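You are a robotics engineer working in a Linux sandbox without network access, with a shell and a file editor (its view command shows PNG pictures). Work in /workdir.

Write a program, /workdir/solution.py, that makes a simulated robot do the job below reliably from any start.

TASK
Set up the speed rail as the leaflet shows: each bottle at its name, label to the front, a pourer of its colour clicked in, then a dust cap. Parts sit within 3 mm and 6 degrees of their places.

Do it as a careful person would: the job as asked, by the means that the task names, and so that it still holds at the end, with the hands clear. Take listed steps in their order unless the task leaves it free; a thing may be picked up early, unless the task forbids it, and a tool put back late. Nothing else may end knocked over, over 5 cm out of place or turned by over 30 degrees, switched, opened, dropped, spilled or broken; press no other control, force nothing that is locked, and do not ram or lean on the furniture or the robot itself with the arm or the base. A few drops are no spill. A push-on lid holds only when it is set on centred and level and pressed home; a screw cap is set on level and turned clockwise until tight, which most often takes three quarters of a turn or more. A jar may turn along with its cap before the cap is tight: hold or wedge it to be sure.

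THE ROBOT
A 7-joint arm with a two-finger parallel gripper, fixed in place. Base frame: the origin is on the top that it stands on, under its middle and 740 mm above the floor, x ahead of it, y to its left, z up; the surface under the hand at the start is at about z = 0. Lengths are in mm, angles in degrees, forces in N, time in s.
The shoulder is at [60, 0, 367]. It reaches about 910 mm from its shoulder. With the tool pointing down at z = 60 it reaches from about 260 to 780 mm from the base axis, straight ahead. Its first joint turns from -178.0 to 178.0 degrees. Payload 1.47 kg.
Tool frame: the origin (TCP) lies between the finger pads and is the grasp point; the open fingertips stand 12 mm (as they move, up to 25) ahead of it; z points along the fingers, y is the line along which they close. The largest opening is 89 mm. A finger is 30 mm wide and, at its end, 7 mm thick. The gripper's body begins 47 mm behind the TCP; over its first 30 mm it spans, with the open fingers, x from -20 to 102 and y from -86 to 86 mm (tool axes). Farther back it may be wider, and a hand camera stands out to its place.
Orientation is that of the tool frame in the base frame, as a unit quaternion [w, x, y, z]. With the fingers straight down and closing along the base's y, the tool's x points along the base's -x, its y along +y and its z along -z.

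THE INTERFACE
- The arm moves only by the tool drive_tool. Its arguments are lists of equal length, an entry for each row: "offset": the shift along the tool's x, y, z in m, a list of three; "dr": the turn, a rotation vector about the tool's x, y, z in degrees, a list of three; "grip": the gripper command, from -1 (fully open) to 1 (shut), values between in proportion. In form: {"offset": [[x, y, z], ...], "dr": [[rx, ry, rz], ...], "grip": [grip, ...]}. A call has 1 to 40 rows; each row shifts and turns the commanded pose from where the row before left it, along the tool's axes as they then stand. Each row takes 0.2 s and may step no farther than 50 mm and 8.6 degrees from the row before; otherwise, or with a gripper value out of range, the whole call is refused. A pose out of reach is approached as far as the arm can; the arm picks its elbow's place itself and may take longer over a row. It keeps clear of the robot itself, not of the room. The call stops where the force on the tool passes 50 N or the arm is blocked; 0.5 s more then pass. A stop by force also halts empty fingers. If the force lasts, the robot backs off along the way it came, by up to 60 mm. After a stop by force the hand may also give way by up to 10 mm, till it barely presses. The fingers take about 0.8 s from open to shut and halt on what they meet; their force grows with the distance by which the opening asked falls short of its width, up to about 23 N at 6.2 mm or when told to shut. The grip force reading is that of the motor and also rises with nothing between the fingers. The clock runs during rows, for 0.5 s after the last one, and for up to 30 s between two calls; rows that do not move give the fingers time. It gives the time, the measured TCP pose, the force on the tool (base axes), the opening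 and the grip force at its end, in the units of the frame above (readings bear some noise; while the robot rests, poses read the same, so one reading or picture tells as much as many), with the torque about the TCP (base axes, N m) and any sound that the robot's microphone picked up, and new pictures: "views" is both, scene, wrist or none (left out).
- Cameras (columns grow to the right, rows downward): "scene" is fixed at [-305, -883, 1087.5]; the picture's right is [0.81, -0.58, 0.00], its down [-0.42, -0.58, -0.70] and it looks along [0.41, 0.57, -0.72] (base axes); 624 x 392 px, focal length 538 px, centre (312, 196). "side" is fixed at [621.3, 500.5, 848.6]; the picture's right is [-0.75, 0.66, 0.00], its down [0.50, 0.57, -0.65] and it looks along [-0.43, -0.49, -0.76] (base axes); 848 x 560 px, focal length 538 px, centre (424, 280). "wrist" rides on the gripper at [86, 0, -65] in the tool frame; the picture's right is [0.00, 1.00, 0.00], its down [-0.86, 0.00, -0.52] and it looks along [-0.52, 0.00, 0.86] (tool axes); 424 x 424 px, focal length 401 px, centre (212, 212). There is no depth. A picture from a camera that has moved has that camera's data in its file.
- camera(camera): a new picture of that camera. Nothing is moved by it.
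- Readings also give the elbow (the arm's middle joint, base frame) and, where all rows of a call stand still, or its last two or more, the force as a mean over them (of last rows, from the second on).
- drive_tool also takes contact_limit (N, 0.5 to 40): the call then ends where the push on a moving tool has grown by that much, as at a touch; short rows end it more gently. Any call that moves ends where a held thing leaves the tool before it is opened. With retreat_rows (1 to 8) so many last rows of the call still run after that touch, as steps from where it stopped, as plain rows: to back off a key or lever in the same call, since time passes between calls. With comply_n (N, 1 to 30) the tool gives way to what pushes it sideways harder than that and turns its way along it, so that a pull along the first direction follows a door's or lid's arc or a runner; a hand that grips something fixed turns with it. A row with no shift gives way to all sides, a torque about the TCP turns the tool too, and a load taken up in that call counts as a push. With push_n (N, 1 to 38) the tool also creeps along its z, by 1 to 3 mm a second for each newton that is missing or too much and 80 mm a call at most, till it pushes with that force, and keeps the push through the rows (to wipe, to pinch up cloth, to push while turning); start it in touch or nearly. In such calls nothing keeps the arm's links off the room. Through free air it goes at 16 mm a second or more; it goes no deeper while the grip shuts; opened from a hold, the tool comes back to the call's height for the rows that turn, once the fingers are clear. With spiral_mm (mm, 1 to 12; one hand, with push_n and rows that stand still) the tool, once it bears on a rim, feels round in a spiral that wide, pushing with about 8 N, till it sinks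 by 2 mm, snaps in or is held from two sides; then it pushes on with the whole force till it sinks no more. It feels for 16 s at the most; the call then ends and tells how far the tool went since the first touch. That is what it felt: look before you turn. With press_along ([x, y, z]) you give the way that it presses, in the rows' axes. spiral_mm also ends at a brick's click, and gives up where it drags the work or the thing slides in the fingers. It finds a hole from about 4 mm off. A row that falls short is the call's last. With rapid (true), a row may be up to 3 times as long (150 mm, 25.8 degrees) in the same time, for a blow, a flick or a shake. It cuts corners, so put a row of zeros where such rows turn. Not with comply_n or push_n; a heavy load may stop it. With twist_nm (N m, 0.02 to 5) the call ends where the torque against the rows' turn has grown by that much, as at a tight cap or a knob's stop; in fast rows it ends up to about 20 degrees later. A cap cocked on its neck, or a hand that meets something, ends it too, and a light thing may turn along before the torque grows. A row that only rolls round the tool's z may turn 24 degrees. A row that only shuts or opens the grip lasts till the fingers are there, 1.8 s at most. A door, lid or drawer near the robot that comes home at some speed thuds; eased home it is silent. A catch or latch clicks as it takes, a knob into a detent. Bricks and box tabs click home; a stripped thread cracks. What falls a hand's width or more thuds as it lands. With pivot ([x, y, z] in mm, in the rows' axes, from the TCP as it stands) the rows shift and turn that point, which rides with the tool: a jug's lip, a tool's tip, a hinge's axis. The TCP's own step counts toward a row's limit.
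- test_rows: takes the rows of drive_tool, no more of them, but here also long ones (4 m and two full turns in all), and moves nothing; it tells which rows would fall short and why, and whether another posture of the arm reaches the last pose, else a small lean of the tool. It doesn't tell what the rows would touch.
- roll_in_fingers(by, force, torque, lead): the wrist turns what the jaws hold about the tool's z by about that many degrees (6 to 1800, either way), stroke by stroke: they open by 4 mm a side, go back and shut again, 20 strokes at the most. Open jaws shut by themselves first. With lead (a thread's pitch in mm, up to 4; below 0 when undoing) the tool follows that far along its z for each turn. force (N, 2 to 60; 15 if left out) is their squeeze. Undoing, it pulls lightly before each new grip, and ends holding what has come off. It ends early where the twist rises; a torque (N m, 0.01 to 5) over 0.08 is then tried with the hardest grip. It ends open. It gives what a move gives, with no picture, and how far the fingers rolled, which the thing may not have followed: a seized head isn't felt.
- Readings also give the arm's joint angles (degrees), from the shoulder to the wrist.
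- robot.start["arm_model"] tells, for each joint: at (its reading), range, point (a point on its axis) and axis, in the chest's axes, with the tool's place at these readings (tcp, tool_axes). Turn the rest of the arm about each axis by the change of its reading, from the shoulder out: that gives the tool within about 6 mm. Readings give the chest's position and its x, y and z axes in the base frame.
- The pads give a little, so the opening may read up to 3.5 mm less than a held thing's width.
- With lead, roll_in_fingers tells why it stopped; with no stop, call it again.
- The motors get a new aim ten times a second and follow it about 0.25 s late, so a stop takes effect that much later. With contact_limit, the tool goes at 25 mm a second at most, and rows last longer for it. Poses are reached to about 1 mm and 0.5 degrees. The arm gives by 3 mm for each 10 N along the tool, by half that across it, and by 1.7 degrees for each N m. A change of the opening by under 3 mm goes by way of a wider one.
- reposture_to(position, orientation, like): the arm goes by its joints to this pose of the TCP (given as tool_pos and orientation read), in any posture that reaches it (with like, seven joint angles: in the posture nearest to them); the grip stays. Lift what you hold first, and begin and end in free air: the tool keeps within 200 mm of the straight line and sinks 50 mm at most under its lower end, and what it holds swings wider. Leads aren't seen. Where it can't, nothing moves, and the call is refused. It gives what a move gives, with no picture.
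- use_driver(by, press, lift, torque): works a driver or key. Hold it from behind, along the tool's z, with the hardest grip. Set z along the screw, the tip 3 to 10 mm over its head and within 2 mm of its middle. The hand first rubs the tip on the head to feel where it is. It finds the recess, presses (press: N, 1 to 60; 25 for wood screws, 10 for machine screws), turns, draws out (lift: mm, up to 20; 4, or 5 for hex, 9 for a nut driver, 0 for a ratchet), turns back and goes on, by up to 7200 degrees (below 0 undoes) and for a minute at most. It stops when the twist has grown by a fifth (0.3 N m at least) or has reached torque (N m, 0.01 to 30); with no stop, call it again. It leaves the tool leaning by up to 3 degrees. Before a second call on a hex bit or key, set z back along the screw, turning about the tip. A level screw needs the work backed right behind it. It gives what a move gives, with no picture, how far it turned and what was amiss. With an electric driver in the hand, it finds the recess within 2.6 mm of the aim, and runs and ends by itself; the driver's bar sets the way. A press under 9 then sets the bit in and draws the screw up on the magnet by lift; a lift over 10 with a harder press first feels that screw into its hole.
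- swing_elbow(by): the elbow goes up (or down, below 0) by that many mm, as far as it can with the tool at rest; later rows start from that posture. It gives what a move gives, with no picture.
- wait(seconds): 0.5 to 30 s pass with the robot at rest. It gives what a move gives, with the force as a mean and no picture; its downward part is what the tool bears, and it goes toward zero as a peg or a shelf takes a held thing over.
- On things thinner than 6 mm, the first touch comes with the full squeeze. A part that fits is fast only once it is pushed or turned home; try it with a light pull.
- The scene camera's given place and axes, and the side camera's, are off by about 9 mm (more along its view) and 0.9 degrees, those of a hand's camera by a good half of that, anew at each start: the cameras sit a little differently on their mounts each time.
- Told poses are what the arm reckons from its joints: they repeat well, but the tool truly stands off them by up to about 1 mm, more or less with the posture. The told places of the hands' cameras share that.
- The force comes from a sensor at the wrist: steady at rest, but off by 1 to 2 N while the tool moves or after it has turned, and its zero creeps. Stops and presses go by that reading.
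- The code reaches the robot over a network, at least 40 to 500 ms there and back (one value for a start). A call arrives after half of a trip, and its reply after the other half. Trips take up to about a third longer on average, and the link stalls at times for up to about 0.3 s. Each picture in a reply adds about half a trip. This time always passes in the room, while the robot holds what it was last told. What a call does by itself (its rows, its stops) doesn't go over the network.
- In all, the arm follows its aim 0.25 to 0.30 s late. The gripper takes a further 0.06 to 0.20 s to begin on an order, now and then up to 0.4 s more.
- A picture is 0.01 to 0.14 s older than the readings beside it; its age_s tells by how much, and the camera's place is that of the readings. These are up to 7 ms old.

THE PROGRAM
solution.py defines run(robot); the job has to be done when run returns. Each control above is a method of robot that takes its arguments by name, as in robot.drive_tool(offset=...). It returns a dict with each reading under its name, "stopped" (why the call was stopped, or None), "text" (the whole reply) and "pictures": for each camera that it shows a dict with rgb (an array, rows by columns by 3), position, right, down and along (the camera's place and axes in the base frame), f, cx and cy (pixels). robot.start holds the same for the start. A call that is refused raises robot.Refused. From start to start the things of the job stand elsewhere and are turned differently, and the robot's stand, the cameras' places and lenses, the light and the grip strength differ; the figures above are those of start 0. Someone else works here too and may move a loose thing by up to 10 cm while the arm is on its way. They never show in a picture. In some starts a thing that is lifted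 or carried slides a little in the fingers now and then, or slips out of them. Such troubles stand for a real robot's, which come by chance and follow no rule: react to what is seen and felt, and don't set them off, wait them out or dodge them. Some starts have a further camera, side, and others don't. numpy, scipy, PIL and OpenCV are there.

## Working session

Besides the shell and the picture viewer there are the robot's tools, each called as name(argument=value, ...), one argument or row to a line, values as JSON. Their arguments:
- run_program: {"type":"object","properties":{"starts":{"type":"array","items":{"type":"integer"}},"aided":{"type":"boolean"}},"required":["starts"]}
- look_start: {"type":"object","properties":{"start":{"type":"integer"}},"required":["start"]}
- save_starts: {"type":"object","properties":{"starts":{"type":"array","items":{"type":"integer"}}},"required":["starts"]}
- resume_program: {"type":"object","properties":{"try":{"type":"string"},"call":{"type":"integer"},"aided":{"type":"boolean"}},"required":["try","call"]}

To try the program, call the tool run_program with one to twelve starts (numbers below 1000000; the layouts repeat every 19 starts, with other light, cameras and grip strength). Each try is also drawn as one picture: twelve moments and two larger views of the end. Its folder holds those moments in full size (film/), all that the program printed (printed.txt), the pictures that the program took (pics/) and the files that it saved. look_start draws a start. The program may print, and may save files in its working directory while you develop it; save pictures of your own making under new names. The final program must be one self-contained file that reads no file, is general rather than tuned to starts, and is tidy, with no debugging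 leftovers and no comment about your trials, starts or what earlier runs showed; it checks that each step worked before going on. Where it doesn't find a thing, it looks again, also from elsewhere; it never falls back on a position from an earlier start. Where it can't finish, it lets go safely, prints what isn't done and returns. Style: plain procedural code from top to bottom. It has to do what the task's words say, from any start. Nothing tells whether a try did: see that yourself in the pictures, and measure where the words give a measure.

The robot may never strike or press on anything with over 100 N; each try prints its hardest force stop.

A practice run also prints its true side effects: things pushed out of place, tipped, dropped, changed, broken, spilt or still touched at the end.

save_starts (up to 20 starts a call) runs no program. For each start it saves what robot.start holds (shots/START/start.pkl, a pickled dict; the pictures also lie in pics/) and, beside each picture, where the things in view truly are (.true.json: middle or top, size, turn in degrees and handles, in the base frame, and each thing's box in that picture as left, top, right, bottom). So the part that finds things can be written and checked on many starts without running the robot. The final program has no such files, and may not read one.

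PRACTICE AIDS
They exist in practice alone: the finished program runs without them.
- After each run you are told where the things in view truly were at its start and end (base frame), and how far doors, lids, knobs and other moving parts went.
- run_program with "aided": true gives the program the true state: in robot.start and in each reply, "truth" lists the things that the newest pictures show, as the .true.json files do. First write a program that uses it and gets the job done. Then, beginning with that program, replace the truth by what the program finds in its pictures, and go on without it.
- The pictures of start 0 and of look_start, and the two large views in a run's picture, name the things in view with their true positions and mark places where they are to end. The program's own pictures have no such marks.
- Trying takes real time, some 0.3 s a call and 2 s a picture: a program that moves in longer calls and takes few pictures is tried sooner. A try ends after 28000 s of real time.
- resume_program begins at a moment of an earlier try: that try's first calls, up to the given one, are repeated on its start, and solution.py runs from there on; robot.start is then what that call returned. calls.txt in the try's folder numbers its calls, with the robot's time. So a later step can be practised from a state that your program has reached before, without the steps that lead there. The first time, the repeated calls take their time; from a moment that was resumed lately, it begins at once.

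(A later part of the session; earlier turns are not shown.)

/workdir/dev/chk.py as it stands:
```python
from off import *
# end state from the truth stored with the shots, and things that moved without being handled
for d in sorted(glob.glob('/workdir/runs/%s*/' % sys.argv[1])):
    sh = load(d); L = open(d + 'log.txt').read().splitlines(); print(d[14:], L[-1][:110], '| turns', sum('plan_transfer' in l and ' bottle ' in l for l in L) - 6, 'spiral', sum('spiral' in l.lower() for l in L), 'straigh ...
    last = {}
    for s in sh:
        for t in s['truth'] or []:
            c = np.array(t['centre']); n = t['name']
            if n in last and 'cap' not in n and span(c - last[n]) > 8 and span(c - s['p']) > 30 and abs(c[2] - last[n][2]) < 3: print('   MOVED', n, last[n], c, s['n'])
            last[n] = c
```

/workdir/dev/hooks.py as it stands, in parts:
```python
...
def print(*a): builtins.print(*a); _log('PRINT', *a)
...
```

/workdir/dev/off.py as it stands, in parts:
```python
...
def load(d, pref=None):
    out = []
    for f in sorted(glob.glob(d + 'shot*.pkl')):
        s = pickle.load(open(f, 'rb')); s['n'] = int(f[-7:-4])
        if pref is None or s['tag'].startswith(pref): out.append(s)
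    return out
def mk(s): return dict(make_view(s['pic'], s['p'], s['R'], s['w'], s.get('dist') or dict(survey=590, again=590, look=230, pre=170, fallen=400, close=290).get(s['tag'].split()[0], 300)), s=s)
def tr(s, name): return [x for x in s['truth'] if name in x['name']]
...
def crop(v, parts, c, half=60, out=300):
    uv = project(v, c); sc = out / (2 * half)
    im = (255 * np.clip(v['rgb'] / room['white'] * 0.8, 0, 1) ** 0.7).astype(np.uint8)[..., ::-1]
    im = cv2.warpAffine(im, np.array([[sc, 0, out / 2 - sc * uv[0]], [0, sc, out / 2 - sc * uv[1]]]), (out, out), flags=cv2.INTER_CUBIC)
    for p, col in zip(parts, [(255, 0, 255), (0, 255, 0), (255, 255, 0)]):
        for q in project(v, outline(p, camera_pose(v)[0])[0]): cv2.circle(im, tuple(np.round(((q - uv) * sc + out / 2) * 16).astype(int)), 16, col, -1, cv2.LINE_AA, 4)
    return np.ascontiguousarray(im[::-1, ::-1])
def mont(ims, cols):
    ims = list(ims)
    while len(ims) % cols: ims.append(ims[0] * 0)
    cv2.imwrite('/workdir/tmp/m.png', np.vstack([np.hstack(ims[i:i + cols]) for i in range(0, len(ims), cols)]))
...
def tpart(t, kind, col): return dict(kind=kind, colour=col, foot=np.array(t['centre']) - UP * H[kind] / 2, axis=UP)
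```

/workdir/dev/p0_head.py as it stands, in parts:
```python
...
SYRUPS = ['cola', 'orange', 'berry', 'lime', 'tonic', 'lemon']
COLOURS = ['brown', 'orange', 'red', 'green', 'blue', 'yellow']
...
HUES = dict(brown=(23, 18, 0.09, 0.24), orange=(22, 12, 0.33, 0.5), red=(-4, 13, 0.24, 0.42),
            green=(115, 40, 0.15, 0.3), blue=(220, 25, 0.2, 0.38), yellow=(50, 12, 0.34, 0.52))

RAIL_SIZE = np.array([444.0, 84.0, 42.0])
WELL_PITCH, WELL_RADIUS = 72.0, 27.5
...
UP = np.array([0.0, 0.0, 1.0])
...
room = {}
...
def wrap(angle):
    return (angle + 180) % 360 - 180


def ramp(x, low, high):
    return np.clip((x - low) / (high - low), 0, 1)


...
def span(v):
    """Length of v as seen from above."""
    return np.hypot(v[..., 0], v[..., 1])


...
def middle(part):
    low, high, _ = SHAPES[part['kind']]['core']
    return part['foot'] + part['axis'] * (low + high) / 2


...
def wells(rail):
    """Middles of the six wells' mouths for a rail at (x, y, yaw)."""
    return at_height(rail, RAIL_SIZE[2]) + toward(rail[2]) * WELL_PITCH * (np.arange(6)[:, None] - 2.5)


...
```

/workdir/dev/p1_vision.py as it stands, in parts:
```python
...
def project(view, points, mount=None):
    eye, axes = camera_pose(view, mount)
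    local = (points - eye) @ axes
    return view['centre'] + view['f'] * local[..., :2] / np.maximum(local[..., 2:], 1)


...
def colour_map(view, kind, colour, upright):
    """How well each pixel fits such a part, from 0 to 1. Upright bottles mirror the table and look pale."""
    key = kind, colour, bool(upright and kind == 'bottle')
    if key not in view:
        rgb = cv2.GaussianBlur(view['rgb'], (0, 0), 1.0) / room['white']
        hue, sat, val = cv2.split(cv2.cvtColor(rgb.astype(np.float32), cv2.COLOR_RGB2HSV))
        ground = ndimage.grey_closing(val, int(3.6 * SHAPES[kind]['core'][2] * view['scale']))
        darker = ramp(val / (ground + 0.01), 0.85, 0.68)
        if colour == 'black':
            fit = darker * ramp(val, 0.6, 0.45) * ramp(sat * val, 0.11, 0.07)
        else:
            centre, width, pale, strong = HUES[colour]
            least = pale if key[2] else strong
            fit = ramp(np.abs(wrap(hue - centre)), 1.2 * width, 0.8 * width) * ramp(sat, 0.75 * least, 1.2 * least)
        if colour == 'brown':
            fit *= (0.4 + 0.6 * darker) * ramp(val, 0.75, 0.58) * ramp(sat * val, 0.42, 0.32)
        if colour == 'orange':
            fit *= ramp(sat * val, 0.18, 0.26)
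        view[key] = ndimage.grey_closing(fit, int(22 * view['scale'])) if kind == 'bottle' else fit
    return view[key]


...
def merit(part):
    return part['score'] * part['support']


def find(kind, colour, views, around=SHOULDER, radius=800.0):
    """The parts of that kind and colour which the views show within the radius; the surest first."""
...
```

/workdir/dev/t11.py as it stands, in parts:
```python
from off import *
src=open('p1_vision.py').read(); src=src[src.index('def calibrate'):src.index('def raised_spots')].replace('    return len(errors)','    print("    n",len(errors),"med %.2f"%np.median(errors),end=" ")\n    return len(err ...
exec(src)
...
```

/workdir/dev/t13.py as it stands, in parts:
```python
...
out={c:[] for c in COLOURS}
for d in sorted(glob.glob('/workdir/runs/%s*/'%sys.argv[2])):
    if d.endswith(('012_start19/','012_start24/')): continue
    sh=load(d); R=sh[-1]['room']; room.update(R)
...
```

```bash
cd /workdir/dev; cat > t14.py <<'E'
from off import *
ims=[]
for d,ns in (('012_start21',(70,71)),('012_start32',(97,98)),('012_start35',(67,68))):
    sh=load('/workdir/runs/%s/'%d); room.update(sh[-1]['room'])
    for n in ns:
        v=mk(sh[n-1]); rgb=cv2.GaussianBlur(v['rgb'],(0,0),1.0)/room['white']; h,s,val=cv2.split(cv2.cvtColor(rgb.astype(np.float32),cv2.COLOR_RGB2HSV))
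        cm=lambda a:cv2.applyColorMap(np.clip(a*255,0,255).astype(np.uint8),cv2.COLORMAP_TURBO)
        row=[np.clip(rgb*220,0,255).astype(np.uint8)[...,::-1],cm((wrap(h)+20)/80),cm(s/0.6),cm(val),cm(s*val/0.3),cm(colour_map(v,'pourer','brown',1))]
        ims+=[a[100:300,110:330][::-1,::-1] for a in row]
mont(ims,6)
E
python t14.py
```

```text
(no output)
```

View /workdir/tmp/m.png

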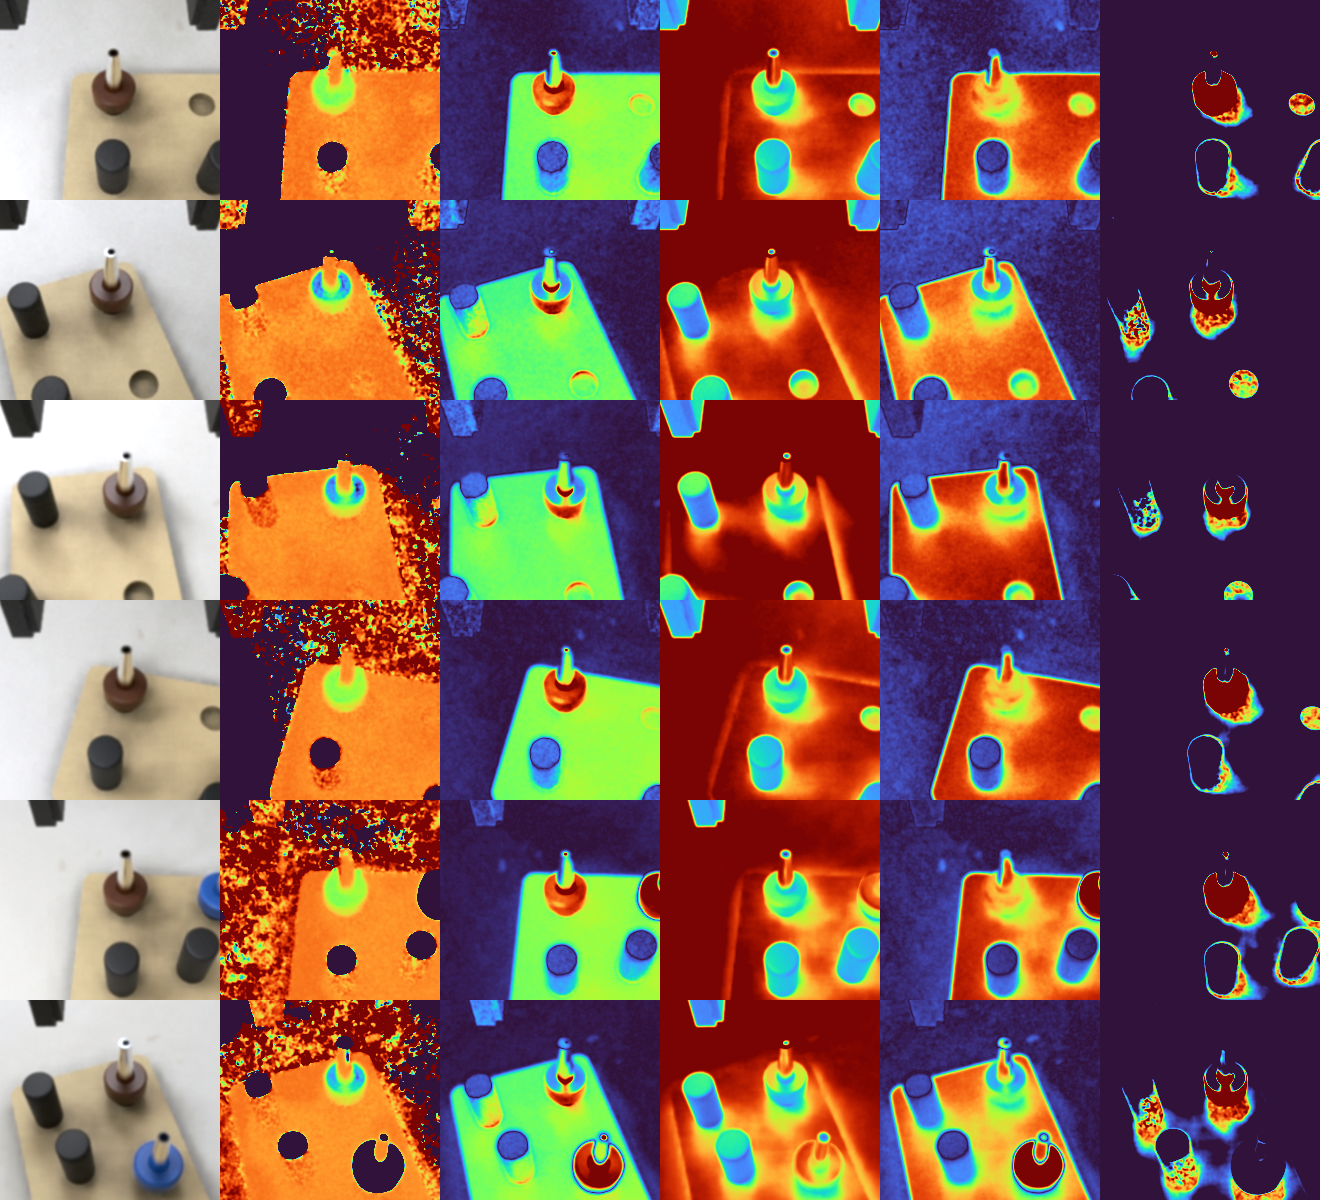

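```bash
cd /workdir/dev; python - <<'E'
s=open('p0_head.py').read()
s=s.replace("""            green=(115, 40, 0.15, 0.3), blue=(220, 25, 0.2, 0.38), yellow=(50, 12, 0.34, 0.52))
""","""            green=(115, 40, 0.15, 0.3), blue=(220, 25, 0.2, 0.38), yellow=(50, 12, 0.34, 0.52))
BROWN_PLASTIC = (4, 26, 0.1, 0.1)
""")
open('p0_head.py','w').write(s)
s=open('p1_vision.py').read()
s=s.replace("centre, width, pale, strong = HUES[colour]","centre, width, pale, strong = BROWN_PLASTIC if (kind, colour) == ('pourer', 'brown') else HUES[colour]")
s=s.replace("ramp(val, 0.75, 0.58) * ramp(sat * val, 0.42, 0.32)","ramp(val, 0.8, 0.63) * ramp(sat * val, 0.38, 0.29)")
open('p1_vision.py','w').write(s)
E
cat > t15.py <<'E'
from off import *
# replay of the close looks of locate: merits of what find gives
import re
res={}
for d in sorted(glob.glob('/workdir/runs/%s*/'%sys.argv[1])):
    if d.endswith(('012_start19/','012_start24/')): continue
    sh=load(d); room.update(sh[-1]['room'])
    for a,b in zip(sh,sh[1:]):
        if a['tag']==b['tag']=='look_at' and a['n']>13:
            vs=[mk(a),mk(b)]
            for g in a['room']['loose']:
                if all(np.abs(project(v,middle(g),np.zeros(6))-212).max()<8 for v in vs):
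                    f=find(g['kind'],g['colour'],vs,middle(g),40)
                    if not f: print('MISS',d,a['n'],g['kind'],g['colour']); continue
                    p=min(f,key=lambda p:span(middle(p)-middle(g)))
                    res.setdefault((g['kind'],g['colour']),[]).append([merit(p),p['score'],p['support'],merit(g)])
for k in sorted(res): a=np.array(res[k]); print(k,len(a),'min',a.min(0),'med',np.median(a,0))
E
time python t15.py '01[12]'
```

```text
MISS /workdir/runs/011_start0/ 152 cap black
MISS /workdir/runs/011_start0/ 160 cap black
('bottle', 'blue') 8 min [0.69 0.85 0.79 0.51] med [0.75 0.89 0.86 0.63]
('bottle', 'brown') 8 min [0.5  0.6  0.72 0.46] med [0.59 0.72 0.83 0.62]
('bottle', 'green') 8 min [0.67 0.91 0.74 0.49] med [0.78 0.92 0.84 0.67]
('bottle', 'orange') 8 min [0.54 0.72 0.74 0.42] med [0.73 0.88 0.84 0.56]
('bottle', 'red') 8 min [0.63 0.83 0.75 0.48] med [0.79 0.91 0.87 0.64]
('bottle', 'yellow') 12 min [0.62 0.81 0.71 0.49] med [0.72 0.87 0.83 0.65]
('cap', 'black') 63 min [0.44 0.54 0.73 0.49] med [0.76 0.79 0.95 0.77]
('pourer', 'blue') 8 min [0.72 0.77 0.93 0.74] med [0.74 0.78 0.95 0.81]
('pourer', 'brown') 17 min [0.61 0.73 0.82 0.44] med [0.64 0.76 0.84 0.63]
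('pourer', 'green') 8 min [0.63 0.71 0.88 0.75] med [0.69 0.76 0.9  0.82]
('pourer', 'orange') 8 min [0.59 0.63 0.88 0.74] med [0.62 0.67 0.94 0.77]
('pourer', 'red') 8 min [0.65 0.69 0.89 0.71] med [0.68 0.73 0.94 0.76]
('pourer', 'yellow') 8 min [0.58 0.65 0.88 0.66] med [0.64 0.69 0.93 0.74]
real	1m4.819s
user	1m4.666s
sys	0m0.941s
```

```bash
cd /workdir/dev; python - <<'E'
s=open('t15.py').read()
s=s.replace("res={}","res={}; ims=[]")
s=s.replace("if not f: print('MISS',d,a['n'],g['kind'],g['colour']); continue","if not f or merit(f[0])<0.58 and g['kind']!='bottle':\n                        print('LOW',d,a['n'],g['kind'],g['colour'],[(round(p['score'],2),round(p['support'],2)) for p in f]); ims+=[crop(v,f[:1],middle(g),70,220) for v in vs]\n                    if not f: continue")
s+="if ims: mont(ims,6)\n"
open('t15.py','w').write(s)
E
python t15.py '01[12]' | grep LOW
```

```text
LOW /workdir/runs/011_start0/ 147 cap black [(np.float32(0.62), np.float32(0.93))]
LOW /workdir/runs/011_start0/ 148 cap black [(np.float32(0.6), np.float32(0.73))]
LOW /workdir/runs/011_start0/ 149 cap black [(np.float32(0.59), np.float32(0.96))]
LOW /workdir/runs/011_start0/ 150 cap black [(np.float32(0.73), np.float32(0.76))]
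LOW /workdir/runs/011_start0/ 151 cap black [(np.float32(0.61), np.float32(0.95))]
LOW /workdir/runs/011_start0/ 152 cap black []
LOW /workdir/runs/011_start0/ 153 cap black [(np.float32(0.6), np.float32(0.94))]
LOW /workdir/runs/011_start0/ 155 cap black [(np.float32(0.59), np.float32(0.95))]
LOW /workdir/runs/011_start0/ 156 cap black [(np.float32(0.56), np.float32(0.78))]
LOW /workdir/runs/011_start0/ 157 cap black [(np.float32(0.61), np.float32(0.93))]
LOW /workdir/runs/011_start0/ 159 cap black [(np.float32(0.54), np.float32(0.93))]
LOW /workdir/runs/011_start0/ 160 cap black []
```

View /workdir/tmp/m.png

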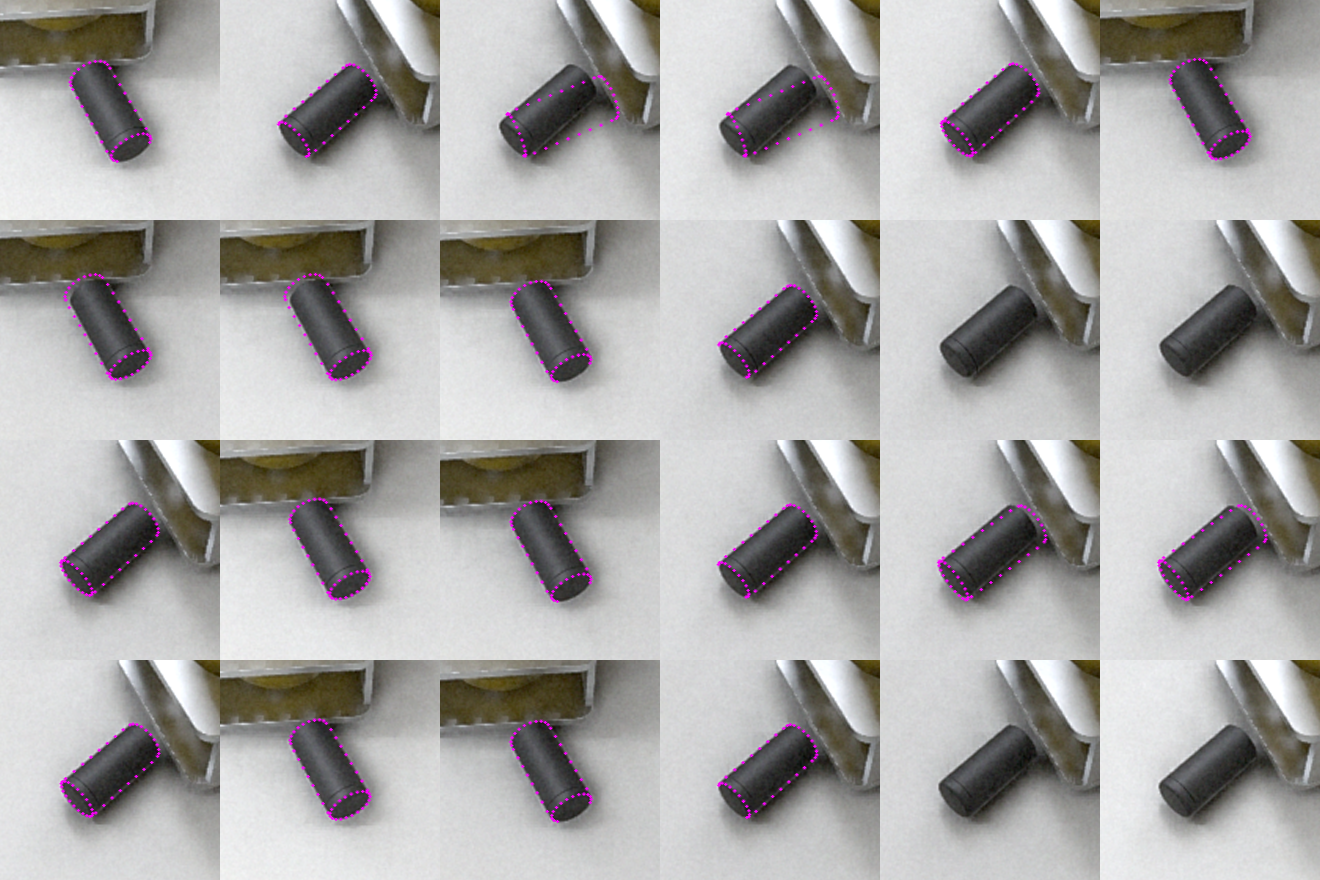

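```bash
cd /workdir/dev
cat > t16.py <<'E'
from off import *
for d in sorted(glob.glob('/workdir/runs/%s*/'%sys.argv[1])):
    if d.endswith(('012_start19/','012_start24/')): continue
    sh=load(d); rails=[(tuple(t['centre'][:2]),t['yaw']) for s in sh for t in tr(s,'rail')]; print(d[14:],sorted(set(rails)))
    for w,n in enumerate(SYRUPS):
        h=[]; W=wells(sh[-1]['room']['rail'])[w]
        for s in sh:
            for t in tr(s,n+' syrup'):
                if abs(t['centre'][2]-84)<1.5:
                    e=(int(wrap(t['yaw']-rails[-1][1])),round(float(span(np.array(t['centre'])-W))))
                    if not h or h[-1][1]!=e: h.append((s['n'],e))
        print('   ',n,' '.join('%d:%d/%d'%(k,*e) for k,e in h))
E
python t16.py '01[12]'; python chk.py '01[12]'; grep PRINT ../runs/01[12]*/log.txt | cut -c9-
```

```text
011_start0/ [((253.0, -99.0), -88.0)]
    cola 41:0/2
    orange 19:-3/2 21:1/1 83:1/2 113:0/2
    berry 26:-1/1 28:59/1 30:-161/1 32:-23/0 35:-1/1 88:-1/2
    lime 47:0/1
    tonic 53:-4/1 55:0/1
    lemon 77:-1/1
011_start1/ [((215.0, 104.0), -92.0)]
    cola 53:-1/0 113:-1/1
    orange 47:0/0 78:0/1
    berry 42:-1/0 73:0/0
    lime 37:0/0
    tonic 19:-2/1 58:-2/2
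    lemon 24:-1/1 28:-9/0 31:1/0 63:1/1
012_start21/ [((242.0, 99.0), -106.0)]
    cola 44:0/0
    orange 39:0/0
    berry 34:1/2
    lime 29:0/0
    tonic 23:1/1
    lemon 18:0/1
012_start22/ [((252.0, 103.0), -102.0)]
    cola 51:95/1 55:0/1 95:0/0
    orange 43:0/1
    berry 38:0/0
    lime 31:0/2
    tonic 19:0/1 60:1/1
    lemon 25:-1/1
012_start30/ [((259.0, -125.0), -132.0)]
    cola 45:0/0 75:-1/1
    orange 40:0/1 70:1/1
    berry 28:0/0 60:0/1
    lime 18:1/1
    tonic 23:-1/1 55:-1/0
    lemon 33:-9/1 35:0/1
012_start31/ [((252.0, -101.0), -91.0)]
    cola 29:-1/1
    orange 18:1/2 52:1/3
    berry 23:0/1 57:0/2 87:0/1
    lime 34:0/1
    tonic 39:-1/1
    lemon 46:-2/2
012_start32/ [((258.0, -5.0), -86.0)]
    cola 49:60/0 53:13/1 55:0/0
    orange 36:0/0
    berry 21:11/2 24:0/0 81:1/2
    lime 29:0/1 31:4/1
    tonic 41:0/2 96:0/1
    lemon 61:0/1 64:22/1 67:-1/2 71:25/1 75:-1/1 141:-1/2
012_start35/ [((262.0, -102.0), -90.0)]
    cola 28:-7/1 30:-1/1
    orange 18:-1/1 61:-1/2
    berry 23:0/1 66:0/2
    lime 36:-1/1 39:27/1 42:0/1
    tonic 48:-1/1
    lemon 56:-3/2 121:-3/1
011_start0/  1086 c610 PRINT Not done: lemon cap | turns 6 spiral 0 straighten 4 cross 0 reach 1
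   MOVED lemon syrup bottle [120. 336.  24.] [193. 453.  24.] 59
011_start1/   734 c438 PRINT The speed rail is set up. | turns 2 spiral 0 straighten 1 cross 0 reach 0
012_start19/   196 c89 PRINT Nothing is done: the rail was not found. | turns -6 spiral 0 straighten 0 cross 2 reach 0
012_start21/   736 c472 PRINT Not done: cola pourer, cola cap | turns 0 spiral 0 straighten 1 cross 4 reach 0
012_start22/   844 c495 PRINT The speed rail is set up. | turns 1 spiral 0 straighten 1 cross 4 reach 0
012_start24/    95 c42   ! [-84.9, 394.3, 539.8] off 326.4 [-33, -64, 47, 55, 61, 151, -63] [0.4, -1.0, -0.3] w 88.7   REAC | turns -6 spiral 0 straighten 3 cross 10 reach 9
012_start30/   798 c502 PRINT The speed rail is set up. | turns 1 spiral 0 straighten 0 cross 2 reach 0
012_start31/   737 c448 PRINT The speed rail is set up. | turns 0 spiral 0 straighten 0 cross 1 reach 0
012_start32/   963 c627 PRINT Not done: cola pourer, cola cap | turns 8 spiral 0 straighten 0 cross 5 reach 0
012_start35/  1003 c548 PRINT Not done: cola pourer, cola cap | turns 3 spiral 0 straighten 0 cross 5 reach 0
011_start0/log.txt:  443 c236 PRINT lemon bottle: the bottle slipped out of the fingers
011_start0/log.txt:  912 c497 PRINT lime cap: the cap slipped out of the fingers
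011_start0/log.txt: 1033 c568 PRINT lemon cap: the hand can't get at the lying cap
011_start0/log.txt: 1039 c573 PRINT lemon cap: the hand can't get at the lying cap
011_start0/log.txt: 1045 c578 PRINT lemon cap: the hand can't get at the lying cap
011_start0/log.txt: 1052 c583 PRINT lemon cap: the hand can't get at the lying cap
011_start0/log.txt: 1058 c588 PRINT lemon cap: the hand can't get at the lying cap
011_start0/log.txt: 1064 c593 PRINT lemon cap: the hand can't get at the lying cap
011_start0/log.txt: 1070 c598 PRINT lemon cap: the hand can't get at the lying cap
011_start0/log.txt: 1076 c603 PRINT lemon cap: the hand can't get at the lying cap
011_start0/log.txt: 1083 c608 PRINT lemon cap: the hand can't get at the lying cap
011_start0/log.txt: 1086 c610 PRINT Not done: lemon cap
011_start1/log.txt:  734 c438 PRINT The speed rail is set up.
012_start19/log.txt:  196 c89 PRINT Nothing is done: the rail was not found.
012_start21/log.txt:  563 c362 PRINT No pourer for cola is to be seen.
012_start21/log.txt:  736 c472 PRINT Not done: cola pourer, cola cap
012_start22/log.txt:  844 c495 PRINT The speed rail is set up.
012_start30/log.txt:  636 c401 PRINT lemon cap: the cap slipped out of the fingers
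012_start30/log.txt:  798 c502 PRINT The speed rail is set up.
012_start31/log.txt:  737 c448 PRINT The speed rail is set up.
012_start32/log.txt:  706 c460 PRINT No pourer for cola is to be seen.
012_start32/log.txt:  963 c627 PRINT Not done: cola pourer, cola cap
012_start35/log.txt:  664 c351 PRINT No pourer for cola is to be seen.
012_start35/log.txt: 1003 c548 PRINT Not done: cola pourer, cola cap
```

```bash
cd /workdir; sed -n 4,110p runs/012_start32/log.txt | cut -c1-230 | awk 'NR>16' | head -90
```

```text
  100 c62   refine pick_up [v23] red bottle [255.4, 30.6, 6.0] t0 b0 s0.80/0.89 moved [0.4, -0.2, 0.0]
  108 c66   ! [256.0, 31.3, 164.7] off 3.7 [23, -21, -16, 165, -5, 53, 8] [-0.2, 0.2, 0.1] w 26.3 stopped in row 5: the force on the tool changed by as much as was aske  
  110 c68 let_go [] -> red bottle [256.0, 31.8, 5.6] t0 b-55 s0.80/0.90
  113 c70   refine read_label [v24] red bottle [255.4, 32.6, 6.0] t0 b0 s0.82/0.72 moved [-0.4, 1.3, -0.0]
  113 c70 read_label [, red bottle [255.4, 32.6, 6.0] t0 b0 s0.82/0.72, [], 183.8] -> [183.7, True]
  113 c70 > fit_part [, bottle, 3]
  124 c77 locate [, bottle, 3] -> [green bottle [287.0, -279.5, -0.8] t0 b0 s0.91/0.74, [v25, v26]]
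  124 c77 read_label [, green bottle [287.0, -279.5, -0.8] t0 b0 s0.91/0.74, [v25, v26]] -> [211.3, True]
  124 c77 plan_transfer [green bottle [287.0, -279.5, -0.8] t0 b0 s0.91/0.74, 3, 211.3] -> [[[287.0, -279.5, 158.2], h31/l18], 26.5, 3.8]
  130 c80   refine pick_up [v27] green bottle [286.8, -279.7, -0.8] t0 b0 s0.81/0.82 moved [-0.2, -0.2, 0.0]
  142 c86   refine hover [v28] green bottle [260.0, -39.3, 56.0] t0 b-22 s0.86/0.69 moved [-0.3, 0.3, -0.0]
  148 c89   ! [261.3, -41.1, 164.4] off 5.6 [-34, -22, 29, 165, 9, 52, -19] [-0.4, -0.1, -3.3] w 26.3 stopped in row 17: the force on the tool changed by as much as was ask  
  148 c89 lower_to [, -5, 6] -> True
  150 c91 let_go [] -> green bottle [260.6, -40.5, 5.9] t0 b-22 s0.86/0.69
  153 c93   refine read_label [v29] green bottle [260.1, -40.5, 6.0] t0 b0 s0.44/0.68 moved [-0.5, 0.0, -0.0]
  153 c93 read_label [, green bottle [260.1, -40.5, 6.0] t0 b0 s0.44/0.68, [], 183.8] -> [179.7, True]
  153 c93 plan_transfer [green bottle [260.1, -40.5, 6.0] t0 b0 s0.44/0.68, 3, 179.7] -> [[[260.1, -40.5, 165.0], h-0/l18], 26.5, 3.8]
  157 c96   refine pick_up [v30] green bottle [260.9, -40.9, 6.0] t0 b0 s0.81/0.85 moved [0.8, -0.4, -0.0]
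  164 c100   ! [260.3, -40.7, 165.4] off 3.6 [-33, -23, 28, 165, 8, 52, -19] [0.2, -0.4, 0.0] w 26.3 stopped in row 5: the force on the tool changed by as much as was aske  
  167 c102 let_go [] -> green bottle [261.5, -40.5, 5.6] t0 b-169 s0.81/0.84
  170 c104   refine read_label [v31] green bottle [259.7, -39.6, 6.0] t0 b0 s0.44/0.74 moved [-0.8, 0.9, -0.0]
  170 c104 read_label [, green bottle [259.7, -39.6, 6.0] t0 b0 s0.44/0.74, [], 183.7] -> [181.7, True]
  170 c104 > fit_part [, bottle, 1]
  180 c111 locate [, bottle, 1] -> [orange bottle [132.4, -237.4, -0.9] t0 b0 s0.72/0.74, [v32, v33]]
  180 c111 read_label [, orange bottle [132.4, -237.4, -0.9] t0 b0 s0.72/0.74, [v32, v33]] -> [152.3, True]
  180 c111 plan_transfer [orange bottle [132.4, -237.4, -0.9] t0 b0 s0.72/0.74, 1, 152.3] -> [[[132.4, -237.4, 158.1], h-28/l18], 26.5, 3.8]
  185 c114   refine pick_up [v34] orange bottle [132.4, -237.2, -0.9] t0 b0 s0.70/0.76 moved [-0.1, 0.2, 0.0]
  198 c120   refine hover [v35] orange bottle [251.3, 103.3, 56.8] t0 b114 s0.82/0.88 moved [0.3, 0.3, 0.7]
  204 c123   ! [250.9, 103.5, 163.8] off 4.9 [-39, -39, 67, 160, 44, 66, -15] [-0.2, -0.1, -3.3] w 26.3 stopped in row 17: the force on the tool changed by as much as was ask  
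  204 c123 lower_to [, -5, 6] -> True
  206 c125 let_go [] -> orange bottle [251.9, 103.5, 5.9] t0 b132 s0.82/0.88
  211 c129   refine read_label [v36] orange bottle [251.1, 104.1, 6.0] t0 b0 s0.75/0.73 moved [0.2, 0.9, -0.0]
  211 c129 read_label [, orange bottle [251.1, 104.1, 6.0] t0 b0 s0.75/0.73, [], 183.8] -> [185.2, True]
  211 c129 > fit_part [, bottle, 4]
  221 c136 locate [, bottle, 4] -> [blue bottle [387.6, -253.5, -1.0] t0 b0 s0.91/0.80, [v37, v38]]
  221 c136 read_label [, blue bottle [387.6, -253.5, -1.0] t0 b0 s0.91/0.80, [v37, v38]] -> [175.3, True]
  221 c136 plan_transfer [blue bottle [387.6, -253.5, -1.0] t0 b0 s0.91/0.80, 4, 175.3] -> [[[387.6, -253.5, 158.0], h-5/l18], 26.5, 3.8]
  226 c139   refine pick_up [v39] blue bottle [387.6, -253.5, -1.0] t0 b0 s0.77/0.86 moved [-0.1, 0.0, 0.0]
  237 c145   refine hover [v40] blue bottle [265.8, -112.6, 56.4] t0 b42 s0.86/0.87 moved [0.1, 0.4, 0.8]
  243 c148   ! [265.0, -112.9, 163.4] off 4.3 [-26, -14, 4, 161, -9, 50, -19] [-0.3, 0.2, -3.2] w 26.3 stopped in row 17: the force on the tool changed by as much as was ask  
  243 c148 lower_to [, -5, 6] -> True
  246 c150 let_go [] -> blue bottle [264.9, -112.5, 5.7] t0 b10 s0.86/0.87
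  249 c152   refine read_label [v41] blue bottle [264.8, -113.7, 6.0] t0 b0 s0.83/0.72 moved [-0.5, -1.4, -0.0]
  249 c152 read_label [, blue bottle [264.8, -113.7, 6.0] t0 b0 s0.83/0.72, [], 183.8] -> [182.8, True]
  249 c152 > fit_part [, bottle, 0]
  259 c159 locate [, bottle, 0] -> [brown bottle [286.5, 280.2, -0.8] t0 b0 s0.75/0.76, [v42, v43]]
  263 c161   refine read_label [v42, v43, v44] brown bottle [286.4, 280.3, -0.8] t0 b0 s0.79/0.76 moved [-0.0, 0.0, -0.0]
  265 c163   refine read_label [v42, v43, v44, v45] brown bottle [286.4, 280.3, -0.8] t0 b0 s0.82/0.75 moved [-0.0, -0.0, 0.0]
  267 c165   refine read_label [v42, v43, v44, v45, v46] brown bottle [286.4, 280.3, -0.8] t0 b0 s0.83/0.76 moved [-0.0, 0.0, 0.0]
  267 c165 read_label [, brown bottle [286.4, 280.3, -0.8] t0 b0 s0.83/0.76, [v42, v43]] -> [134.0, False]
  267 c165 plan_transfer [brown bottle [286.4, 280.3, -0.8] t0 b0 s0.83/0.76, 0, 134.0] -> [[[286.4, 280.3, 158.2], h-46/l18], 26.5, 3.8]
  272 c168   refine pick_up [v47] brown bottle [286.9, 280.3, -0.8] t0 b0 s0.74/0.81 moved [0.4, -0.0, 0.0]
  282 c174   refine hover [v48] brown bottle [245.2, 174.6, 56.1] t0 b58 s0.42/0.79 moved [-0.1, 0.5, 0.3]
  288 c177   ! [245.3, 174.5, 164.8] off 5.5 [49, -12, -12, 158, 9, 48, 26] [-0.4, -0.1, -2.9] w 26.3 stopped in row 17: the force on the tool changed by as much as was ask  
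  288 c177 lower_to [, -5, 6] -> True
  290 c179 let_go [] -> brown bottle [245.9, 175.1, 6.1] t0 b-2 s0.42/0.79
  293 c181   refine read_label [v49] brown bottle [245.3, 176.1, 6.0] t0 b0 s0.42/0.67 moved [-0.8, 1.0, -0.0]
  294 c183   refine read_label [v49, v50] brown bottle [245.1, 175.4, 6.0] t0 b0 s0.48/0.72 moved [-0.2, -0.7, -0.0]
  296 c185   refine read_label [v49, v50, v51] brown bottle [245.0, 175.3, 6.0] t0 b0 s0.50/0.73 moved [-0.1, -0.1, -0.0]
  296 c185 read_label [, brown bottle [245.0, 175.3, 6.0] t0 b0 s0.50/0.73, [], 183.8] -> [231.0, False]
  296 c185 plan_transfer [brown bottle [245.0, 175.3, 6.0] t0 b0 s0.50/0.73, 0, 231.0] -> [[[245.0, 175.3, 165.0], h51/l18], 26.5, 3.8]
  300 c188   refine pick_up [v52] brown bottle [245.6, 175.3, 5.9] t0 b0 s0.48/0.81 moved [0.6, 0.1, -0.0]
  308 c192   ! [247.6, 175.5, 165.0] off 4.5 [47, -11, -11, 158, 9, 48, 25] [-0.1, 0.0, 0.1] w 25.5 stopped in row 5: the force on the tool changed by as much as was aske  
  310 c194 let_go [] -> brown bottle [248.3, 175.3, 6.2] t0 b158 s0.48/0.81
  313 c196   refine read_label [v53] brown bottle [246.6, 176.5, 6.0] t0 b0 s0.38/0.61 moved [0.5, 1.5, -0.0]
  313 c196 read_label [, brown bottle [246.6, 176.5, 6.0] t0 b0 s0.38/0.61, [], 183.9] -> [196.7, True]
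  313 c196 plan_transfer [brown bottle [246.6, 176.5, 6.0] t0 b0 s0.38/0.61, 0, 196.7] -> [[[246.6, 176.5, 165.0], h17/l18], 26.5, 3.8]
  318 c199   refine pick_up [v54] brown bottle [247.8, 175.8, 6.0] t0 b0 s0.32/0.88 moved [1.2, -0.7, -0.0]
  325 c203   ! [245.6, 174.7, 164.9] off 3.9 [45, -11, -9, 158, 10, 49, 25] [0.3, 0.0, 0.0] w 26.3 stopped in row 5: the force on the tool changed by as much as was aske  
  327 c205 let_go [] -> brown bottle [246.5, 174.8, 5.8] t0 b-154 s0.32/0.88
  330 c207   refine read_label [v55] brown bottle [245.4, 175.6, 6.0] t0 b0 s0.37/0.62 moved [-0.8, 0.6, -0.0]
  330 c207 read_label [, brown bottle [245.4, 175.6, 6.0] t0 b0 s0.37/0.62, [], 184.0] -> [184.7, True]
  330 c207 > fit_part [, bottle, 5]
  339 c214 locate [, bottle, 5] -> [yellow bottle [118.0, 282.2, -0.7] t0 b0 s0.87/0.71, [v56, v57]]
  342 c216   refine read_label [v56, v57, v58] yellow bottle [118.0, 282.0, -0.7] t0 b0 s0.91/0.72 moved [0.0, -0.1, 0.0]
  342 c216 read_label [, yellow bottle [118.0, 282.0, -0.7] t0 b0 s0.91/0.72, [v56, v57]] -> [149.2, True]
  342 c216 plan_transfer [yellow bottle [118.0, 282.0, -0.7] t0 b0 s0.91/0.72, 5, 149.2] -> [[[118.0, 282.0, 158.3], h-31/l18], 26.5, 3.8]
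  346 c219   refine pick_up [v59] yellow bottle [117.8, 282.1, -0.7] t0 b0 s0.81/0.83 moved [-0.2, 0.1, -0.0]
  360 c225   refine hover [v60] yellow bottle [270.1, -183.8, 56.9] t0 b142 s0.83/0.87 moved [0.1, 0.7, 0.5]
  366 c228   ! [269.5, -184.6, 164.8] off 6.1 [34, -20, -70, 152, -36, 56, -9] [-0.2, 0.2, -3.3] w 26.3 stopped in row 17: the force on the tool changed by as much as was ask  
  366 c228 lower_to [, -5, 6] -> True
  368 c230 let_go [] -> yellow bottle [270.3, -183.8, 5.8] t0 b-149 s0.83/0.87
  374 c234   refine read_label [v61] yellow bottle [269.8, -184.0, 6.0] t0 b0 s0.42/0.79 moved [-0.4, 0.1, -0.0]
  375 c236   refine read_label [v61, v62] yellow bottle [269.8, -184.0, 6.0] t0 b0 s0.59/0.82 moved [-0.1, 0.0, -0.0]
  375 c236 read_label [, yellow bottle [269.8, -184.0, 6.0] t0 b0 s0.59/0.82, [], 183.8] -> [161.7, True]
  375 c236 plan_transfer [yellow bottle [269.8, -184.0, 6.0] t0 b0 s0.59/0.82, 5, 161.7] -> [[[269.8, -184.0, 165.0], h-18/l18], 26.5, 3.8]
  380 c239   refine pick_up [v63] yellow bottle [270.3, -184.4, 6.0] t0 b0 s0.49/0.80 moved [0.5, -0.3, -0.0]
  387 c243   ! [270.7, -184.9, 164.7] off 3.6 [-43, -7, 9, 154, -13, 48, -28] [-0.1, 0.3, 0.4] w 25.9 stopped in row 5: the force on the tool changed by as much as was aske  
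  390 c245 let_go [] -> yellow bottle [270.7, -184.9, 5.5] t0 b-36 s0.49/0.80
  393 c247   refine read_label [v64] yellow bottle [270.0, -184.0, 6.0] t0 b0 s0.40/0.81 moved [-0.2, 0.2, -0.0]
```

```bash
cd /workdir; sed -n '/fit_part \[, bottle, 2/,/fit_part \[, bottle, 0/p' runs/011_start0/log.txt | cut -c1-230 | head -60
```

```text
  129 c66 > fit_part [, bottle, 2]
  133 c68   ! [434.1, 252.5, 258.8] off 2.6 [2, 2, 31, 126, 0, 52, -46] [-0.4, -0.1, 0.0] w 88.8   
  137 c71 locate [, bottle, 2] -> [red bottle [422.3, 179.5, -0.1] t0 b0 s0.93/0.85, [v22, v23]]
  137 c71 read_label [, red bottle [422.3, 179.5, -0.1] t0 b0 s0.93/0.85, [v22, v23]] -> [158.7, True]
  137 c71 plan_transfer [red bottle [422.3, 179.5, -0.1] t0 b0 s0.93/0.85, 2, 158.7] -> [[[422.3, 179.5, 158.9], h-9/l18], 26.5, 14.2]
  140 c74   refine pick_up [v24] red bottle [422.3, 179.7, -0.1] t0 b0 s0.78/0.91 moved [0.1, 0.2, -0.0]
  153 c80   refine hover [v25] red bottle [253.8, -61.7, 55.8] t1 b-168 s0.84/0.90 moved [2.0, 0.7, 0.0]
  159 c83   ! [253.6, -63.3, 166.0] off 4.9 [-14, -21, 3, 166, -7, 52, -19] [-0.1, 0.0, -3.7] w 25.6 stopped in row 17: the force on the tool changed by as much as was ask  
  159 c83 lower_to [, -5, 6] -> True
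  162 c85 let_go [] -> red bottle [253.9, -62.9, 6.1] t0 b-161 s0.84/0.90
  164 c87   refine read_label [v26] red bottle [252.4, -63.2, 6.0] t0 b0 s0.42/0.80 moved [0.1, -0.0, -0.0]
  164 c87 read_label [, red bottle [252.4, -63.2, 6.0] t0 b0 s0.42/0.80, [], 182.2] -> [121.7, True]
  164 c87 plan_transfer [red bottle [252.4, -63.2, 6.0] t0 b0 s0.42/0.80, 2, 121.7] -> [[[252.4, -63.2, 165.0], h-58/l18], 26.5, 2.2]
  171 c90   refine pick_up [v27] red bottle [252.8, -63.2, 6.0] t0 b0 s0.81/0.89 moved [0.4, -0.0, 0.0]
  180 c94   ! [250.4, -62.4, 165.9] off 4.5 [-17, -21, 4, 166, -4, 52, -12] [0.1, 0.0, 0.6] w 26.5 stopped in row 5: the force on the tool changed by as much as was aske  
  182 c96 let_go [] -> red bottle [251.3, -63.1, 6.3] t0 b44 s0.81/0.91
  186 c98   refine read_label [v28] red bottle [250.9, -62.7, 6.0] t0 b0 s0.43/0.79 moved [-1.4, 0.4, -0.0]
  186 c98 read_label [, red bottle [250.9, -62.7, 6.0] t0 b0 s0.43/0.79, [], 182.3] -> [42.8, True]
  186 c98 plan_transfer [red bottle [250.9, -62.7, 6.0] t0 b0 s0.43/0.79, 2, 42.8] -> [[[250.9, -62.7, 165.0], h-89/l18], 26.5, 50.2]
  191 c100   refine pick_up [v29] red bottle [251.5, -62.7, 6.0] t0 b0 s0.81/0.89 moved [0.6, -0.0, -0.0]
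  203 c104   ! [252.6, -64.5, 164.9] off 4.3 [-12, -29, 8, 173, -14, 47, -45] [0.9, 0.5, -0.6] w 26.5 stopped in row 5: the force on the tool changed by as much as was aske  
  206 c106 let_go [] -> red bottle [252.8, -63.0, 6.0] t1 b-99 s0.81/0.88
  208 c108   refine read_label [v30] red bottle [251.1, -63.4, 6.0] t0 b0 s0.43/0.77 moved [-1.1, -0.3, -0.0]
  208 c108 read_label [, red bottle [251.1, -63.4, 6.0] t0 b0 s0.43/0.77, [], 182.2] -> [43.3, True]
  208 c108 plan_transfer [red bottle [251.1, -63.4, 6.0] t0 b0 s0.43/0.77, 2, 43.3] -> [[[251.1, -63.4, 165.0], h-89/l18], 26.5, 50.2]
  213 c110   refine pick_up [v31] red bottle [251.4, -63.8, 6.0] t0 b0 s0.81/0.87 moved [0.2, -0.3, 0.0]
  225 c114   ! [252.6, -63.7, 165.6] off 4.2 [-16, -29, 14, 173, -11, 46, -46] [0.0, -1.0, -0.3] w 26.0 stopped in row 5: the force on the tool changed by as much as was aske  
  228 c116 let_go [] -> red bottle [252.8, -64.4, 6.1] t0 b50 s0.81/0.87
  229 c118   refine read_label [v32] red bottle [251.9, -63.1, 6.0] t0 b0 s0.42/0.80 moved [-0.3, 0.0, -0.0]
  231 c120   refine read_label [v32, v33] red bottle [252.3, -63.4, 6.0] t0 b0 s0.65/0.81 moved [0.4, -0.3, -0.0]
  231 c120 read_label [, red bottle [252.3, -63.4, 6.0] t0 b0 s0.65/0.81, [], 182.1] -> [159.5, True]
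  231 c120 plan_transfer [red bottle [252.3, -63.4, 6.0] t0 b0 s0.65/0.81, 2, 159.5] -> [[[252.3, -63.4, 165.0], h-20/l18], 26.5, 2.2]
  236 c123   refine pick_up [v34] red bottle [252.7, -63.0, 6.0] t0 b0 s0.76/0.96 moved [0.3, 0.4, 0.0]
  244 c127   ! [250.0, -63.1, 165.6] off 4.7 [-26, -21, 13, 166, 0, 53, -16] [-0.1, -0.1, -0.4] w 26.5 stopped in row 5: the force on the tool changed by as much as was aske  
  246 c129 let_go [] -> red bottle [249.9, -62.8, 6.5] t0 b-20 s0.76/0.96
  250 c131   refine read_label [v35] red bottle [250.3, -62.8, 6.0] t0 b0 s0.42/0.84 moved [-1.9, 0.4, -0.0]
  252 c133   refine read_label [v35, v36] red bottle [250.6, -63.0, 6.0] t0 b0 s0.66/0.84 moved [0.2, -0.3, -0.0]
  252 c133 read_label [, red bottle [250.6, -63.0, 6.0] t0 b0 s0.66/0.84, [], 181.9] -> [182.2, True]
  252 c133 > fit_part [, bottle, 0]
```

```bash
cd /workdir/dev; cat > t17.py <<'E'
from off import *
ims=[]
for d,ns in (('011_start0',((26,2),(28,2),(30,2),(35,2))),('012_start32',((29,3),(31,3),(49,0),(50,0),(51,0),(61,5),(62,5),(21,2))),('012_start35',((36,3),(37,3))),('011_start1',((24,5),))):
    sh=load('/workdir/runs/%s/'%d); room.update(sh[-1]['room'])
    for n,w in ns:
        v=mk(sh[n-1]); t=tr(sh[n-1],SYRUPS[w]+' syrup')[0]; p=tpart(t,'bottle',COLOURS[w])
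        im=crop(v,[],p['foot']+85*UP,75,270); cv2.putText(im,'%d %d'%(n,t['yaw']),(3,14),0,.5,(0,255,255)); ims.append(im)
mont(ims,5)
E
python t17.py; cat t7.py
```

```text
from off import *
E = []
for d in RUNS:
    setup(d); out = []
    for s in load(d, 'label') + load(d, 'check') + load(d, 'bottle'):
        nm = s['tag'].split()[1]; col = COLOURS[SYRUPS.index(nm)]; t = tr(s, nm + ' syrup'); v = mk(s)
        if not t or t[0]['tilt'] > 5: continue
        t = t[0]; F = find('bottle', col, [v], np.array(t['centre']) + [20, 10, 0], 130)
        if not F or tilt(F[0]) > 5: out.append('MISS%d' % s['n']); continue
        p = F[0]; L, ex = label_bearing(p, [v]); e = wrap(L - t['yaw'] + 90); E.append([*(p['foot'] - tpart(t, 'bottle', col)['foot']), merit(p)])
        out.append('%.1f' % e if ex else '(%d)' % e)
    print(d[-9:], *out)
E = np.array(E); print(E.mean(0), E.std(0), E.min(0), E.max(0))
for d in DROPS:
    setup(d); out = []; sh = load(d)
    for i, s in enumerate(sh):
        if s['tag'].startswith('fallen') and sh[i + 1]['tag'].startswith('close'):
            w = s['tag'].split(); kind = w[-1]; col = 'black' if kind == 'cap' else w[1] if kind == 'pourer' else COLOURS[SYRUPS.index(w[1])]
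            V = [mk(x) for x in sh[i + 1:i + 3]]; eye, A = camera_pose(V[0]); c = eye - A[:, 2] * (eye[2] - 12) / A[2, 2]
            F = find(kind, col, V, c, 40)
            if not F: out.append('MISS' + kind); continue
            p = F[0]; t = min(tr(sh[i + 2], name(kind, col)), key=lambda t: span(t['centre'] - c))
            out.append('%s %d %s t%d y%d' % (kind[0], 100 * merit(p), (p['foot'] + p['axis'] * H[kind] / 2 - t['centre']).round(1), tilt(p) - t['tilt'], wrap(bearing(p['axis']) - t['yaw'])) + (str([round(float(bore_darkness(p, w, V) or -1), 2) for w in (-1, 1)]) if kind == 'cap' else ''))
    print(d[-9:], ' | '.join(out))
```

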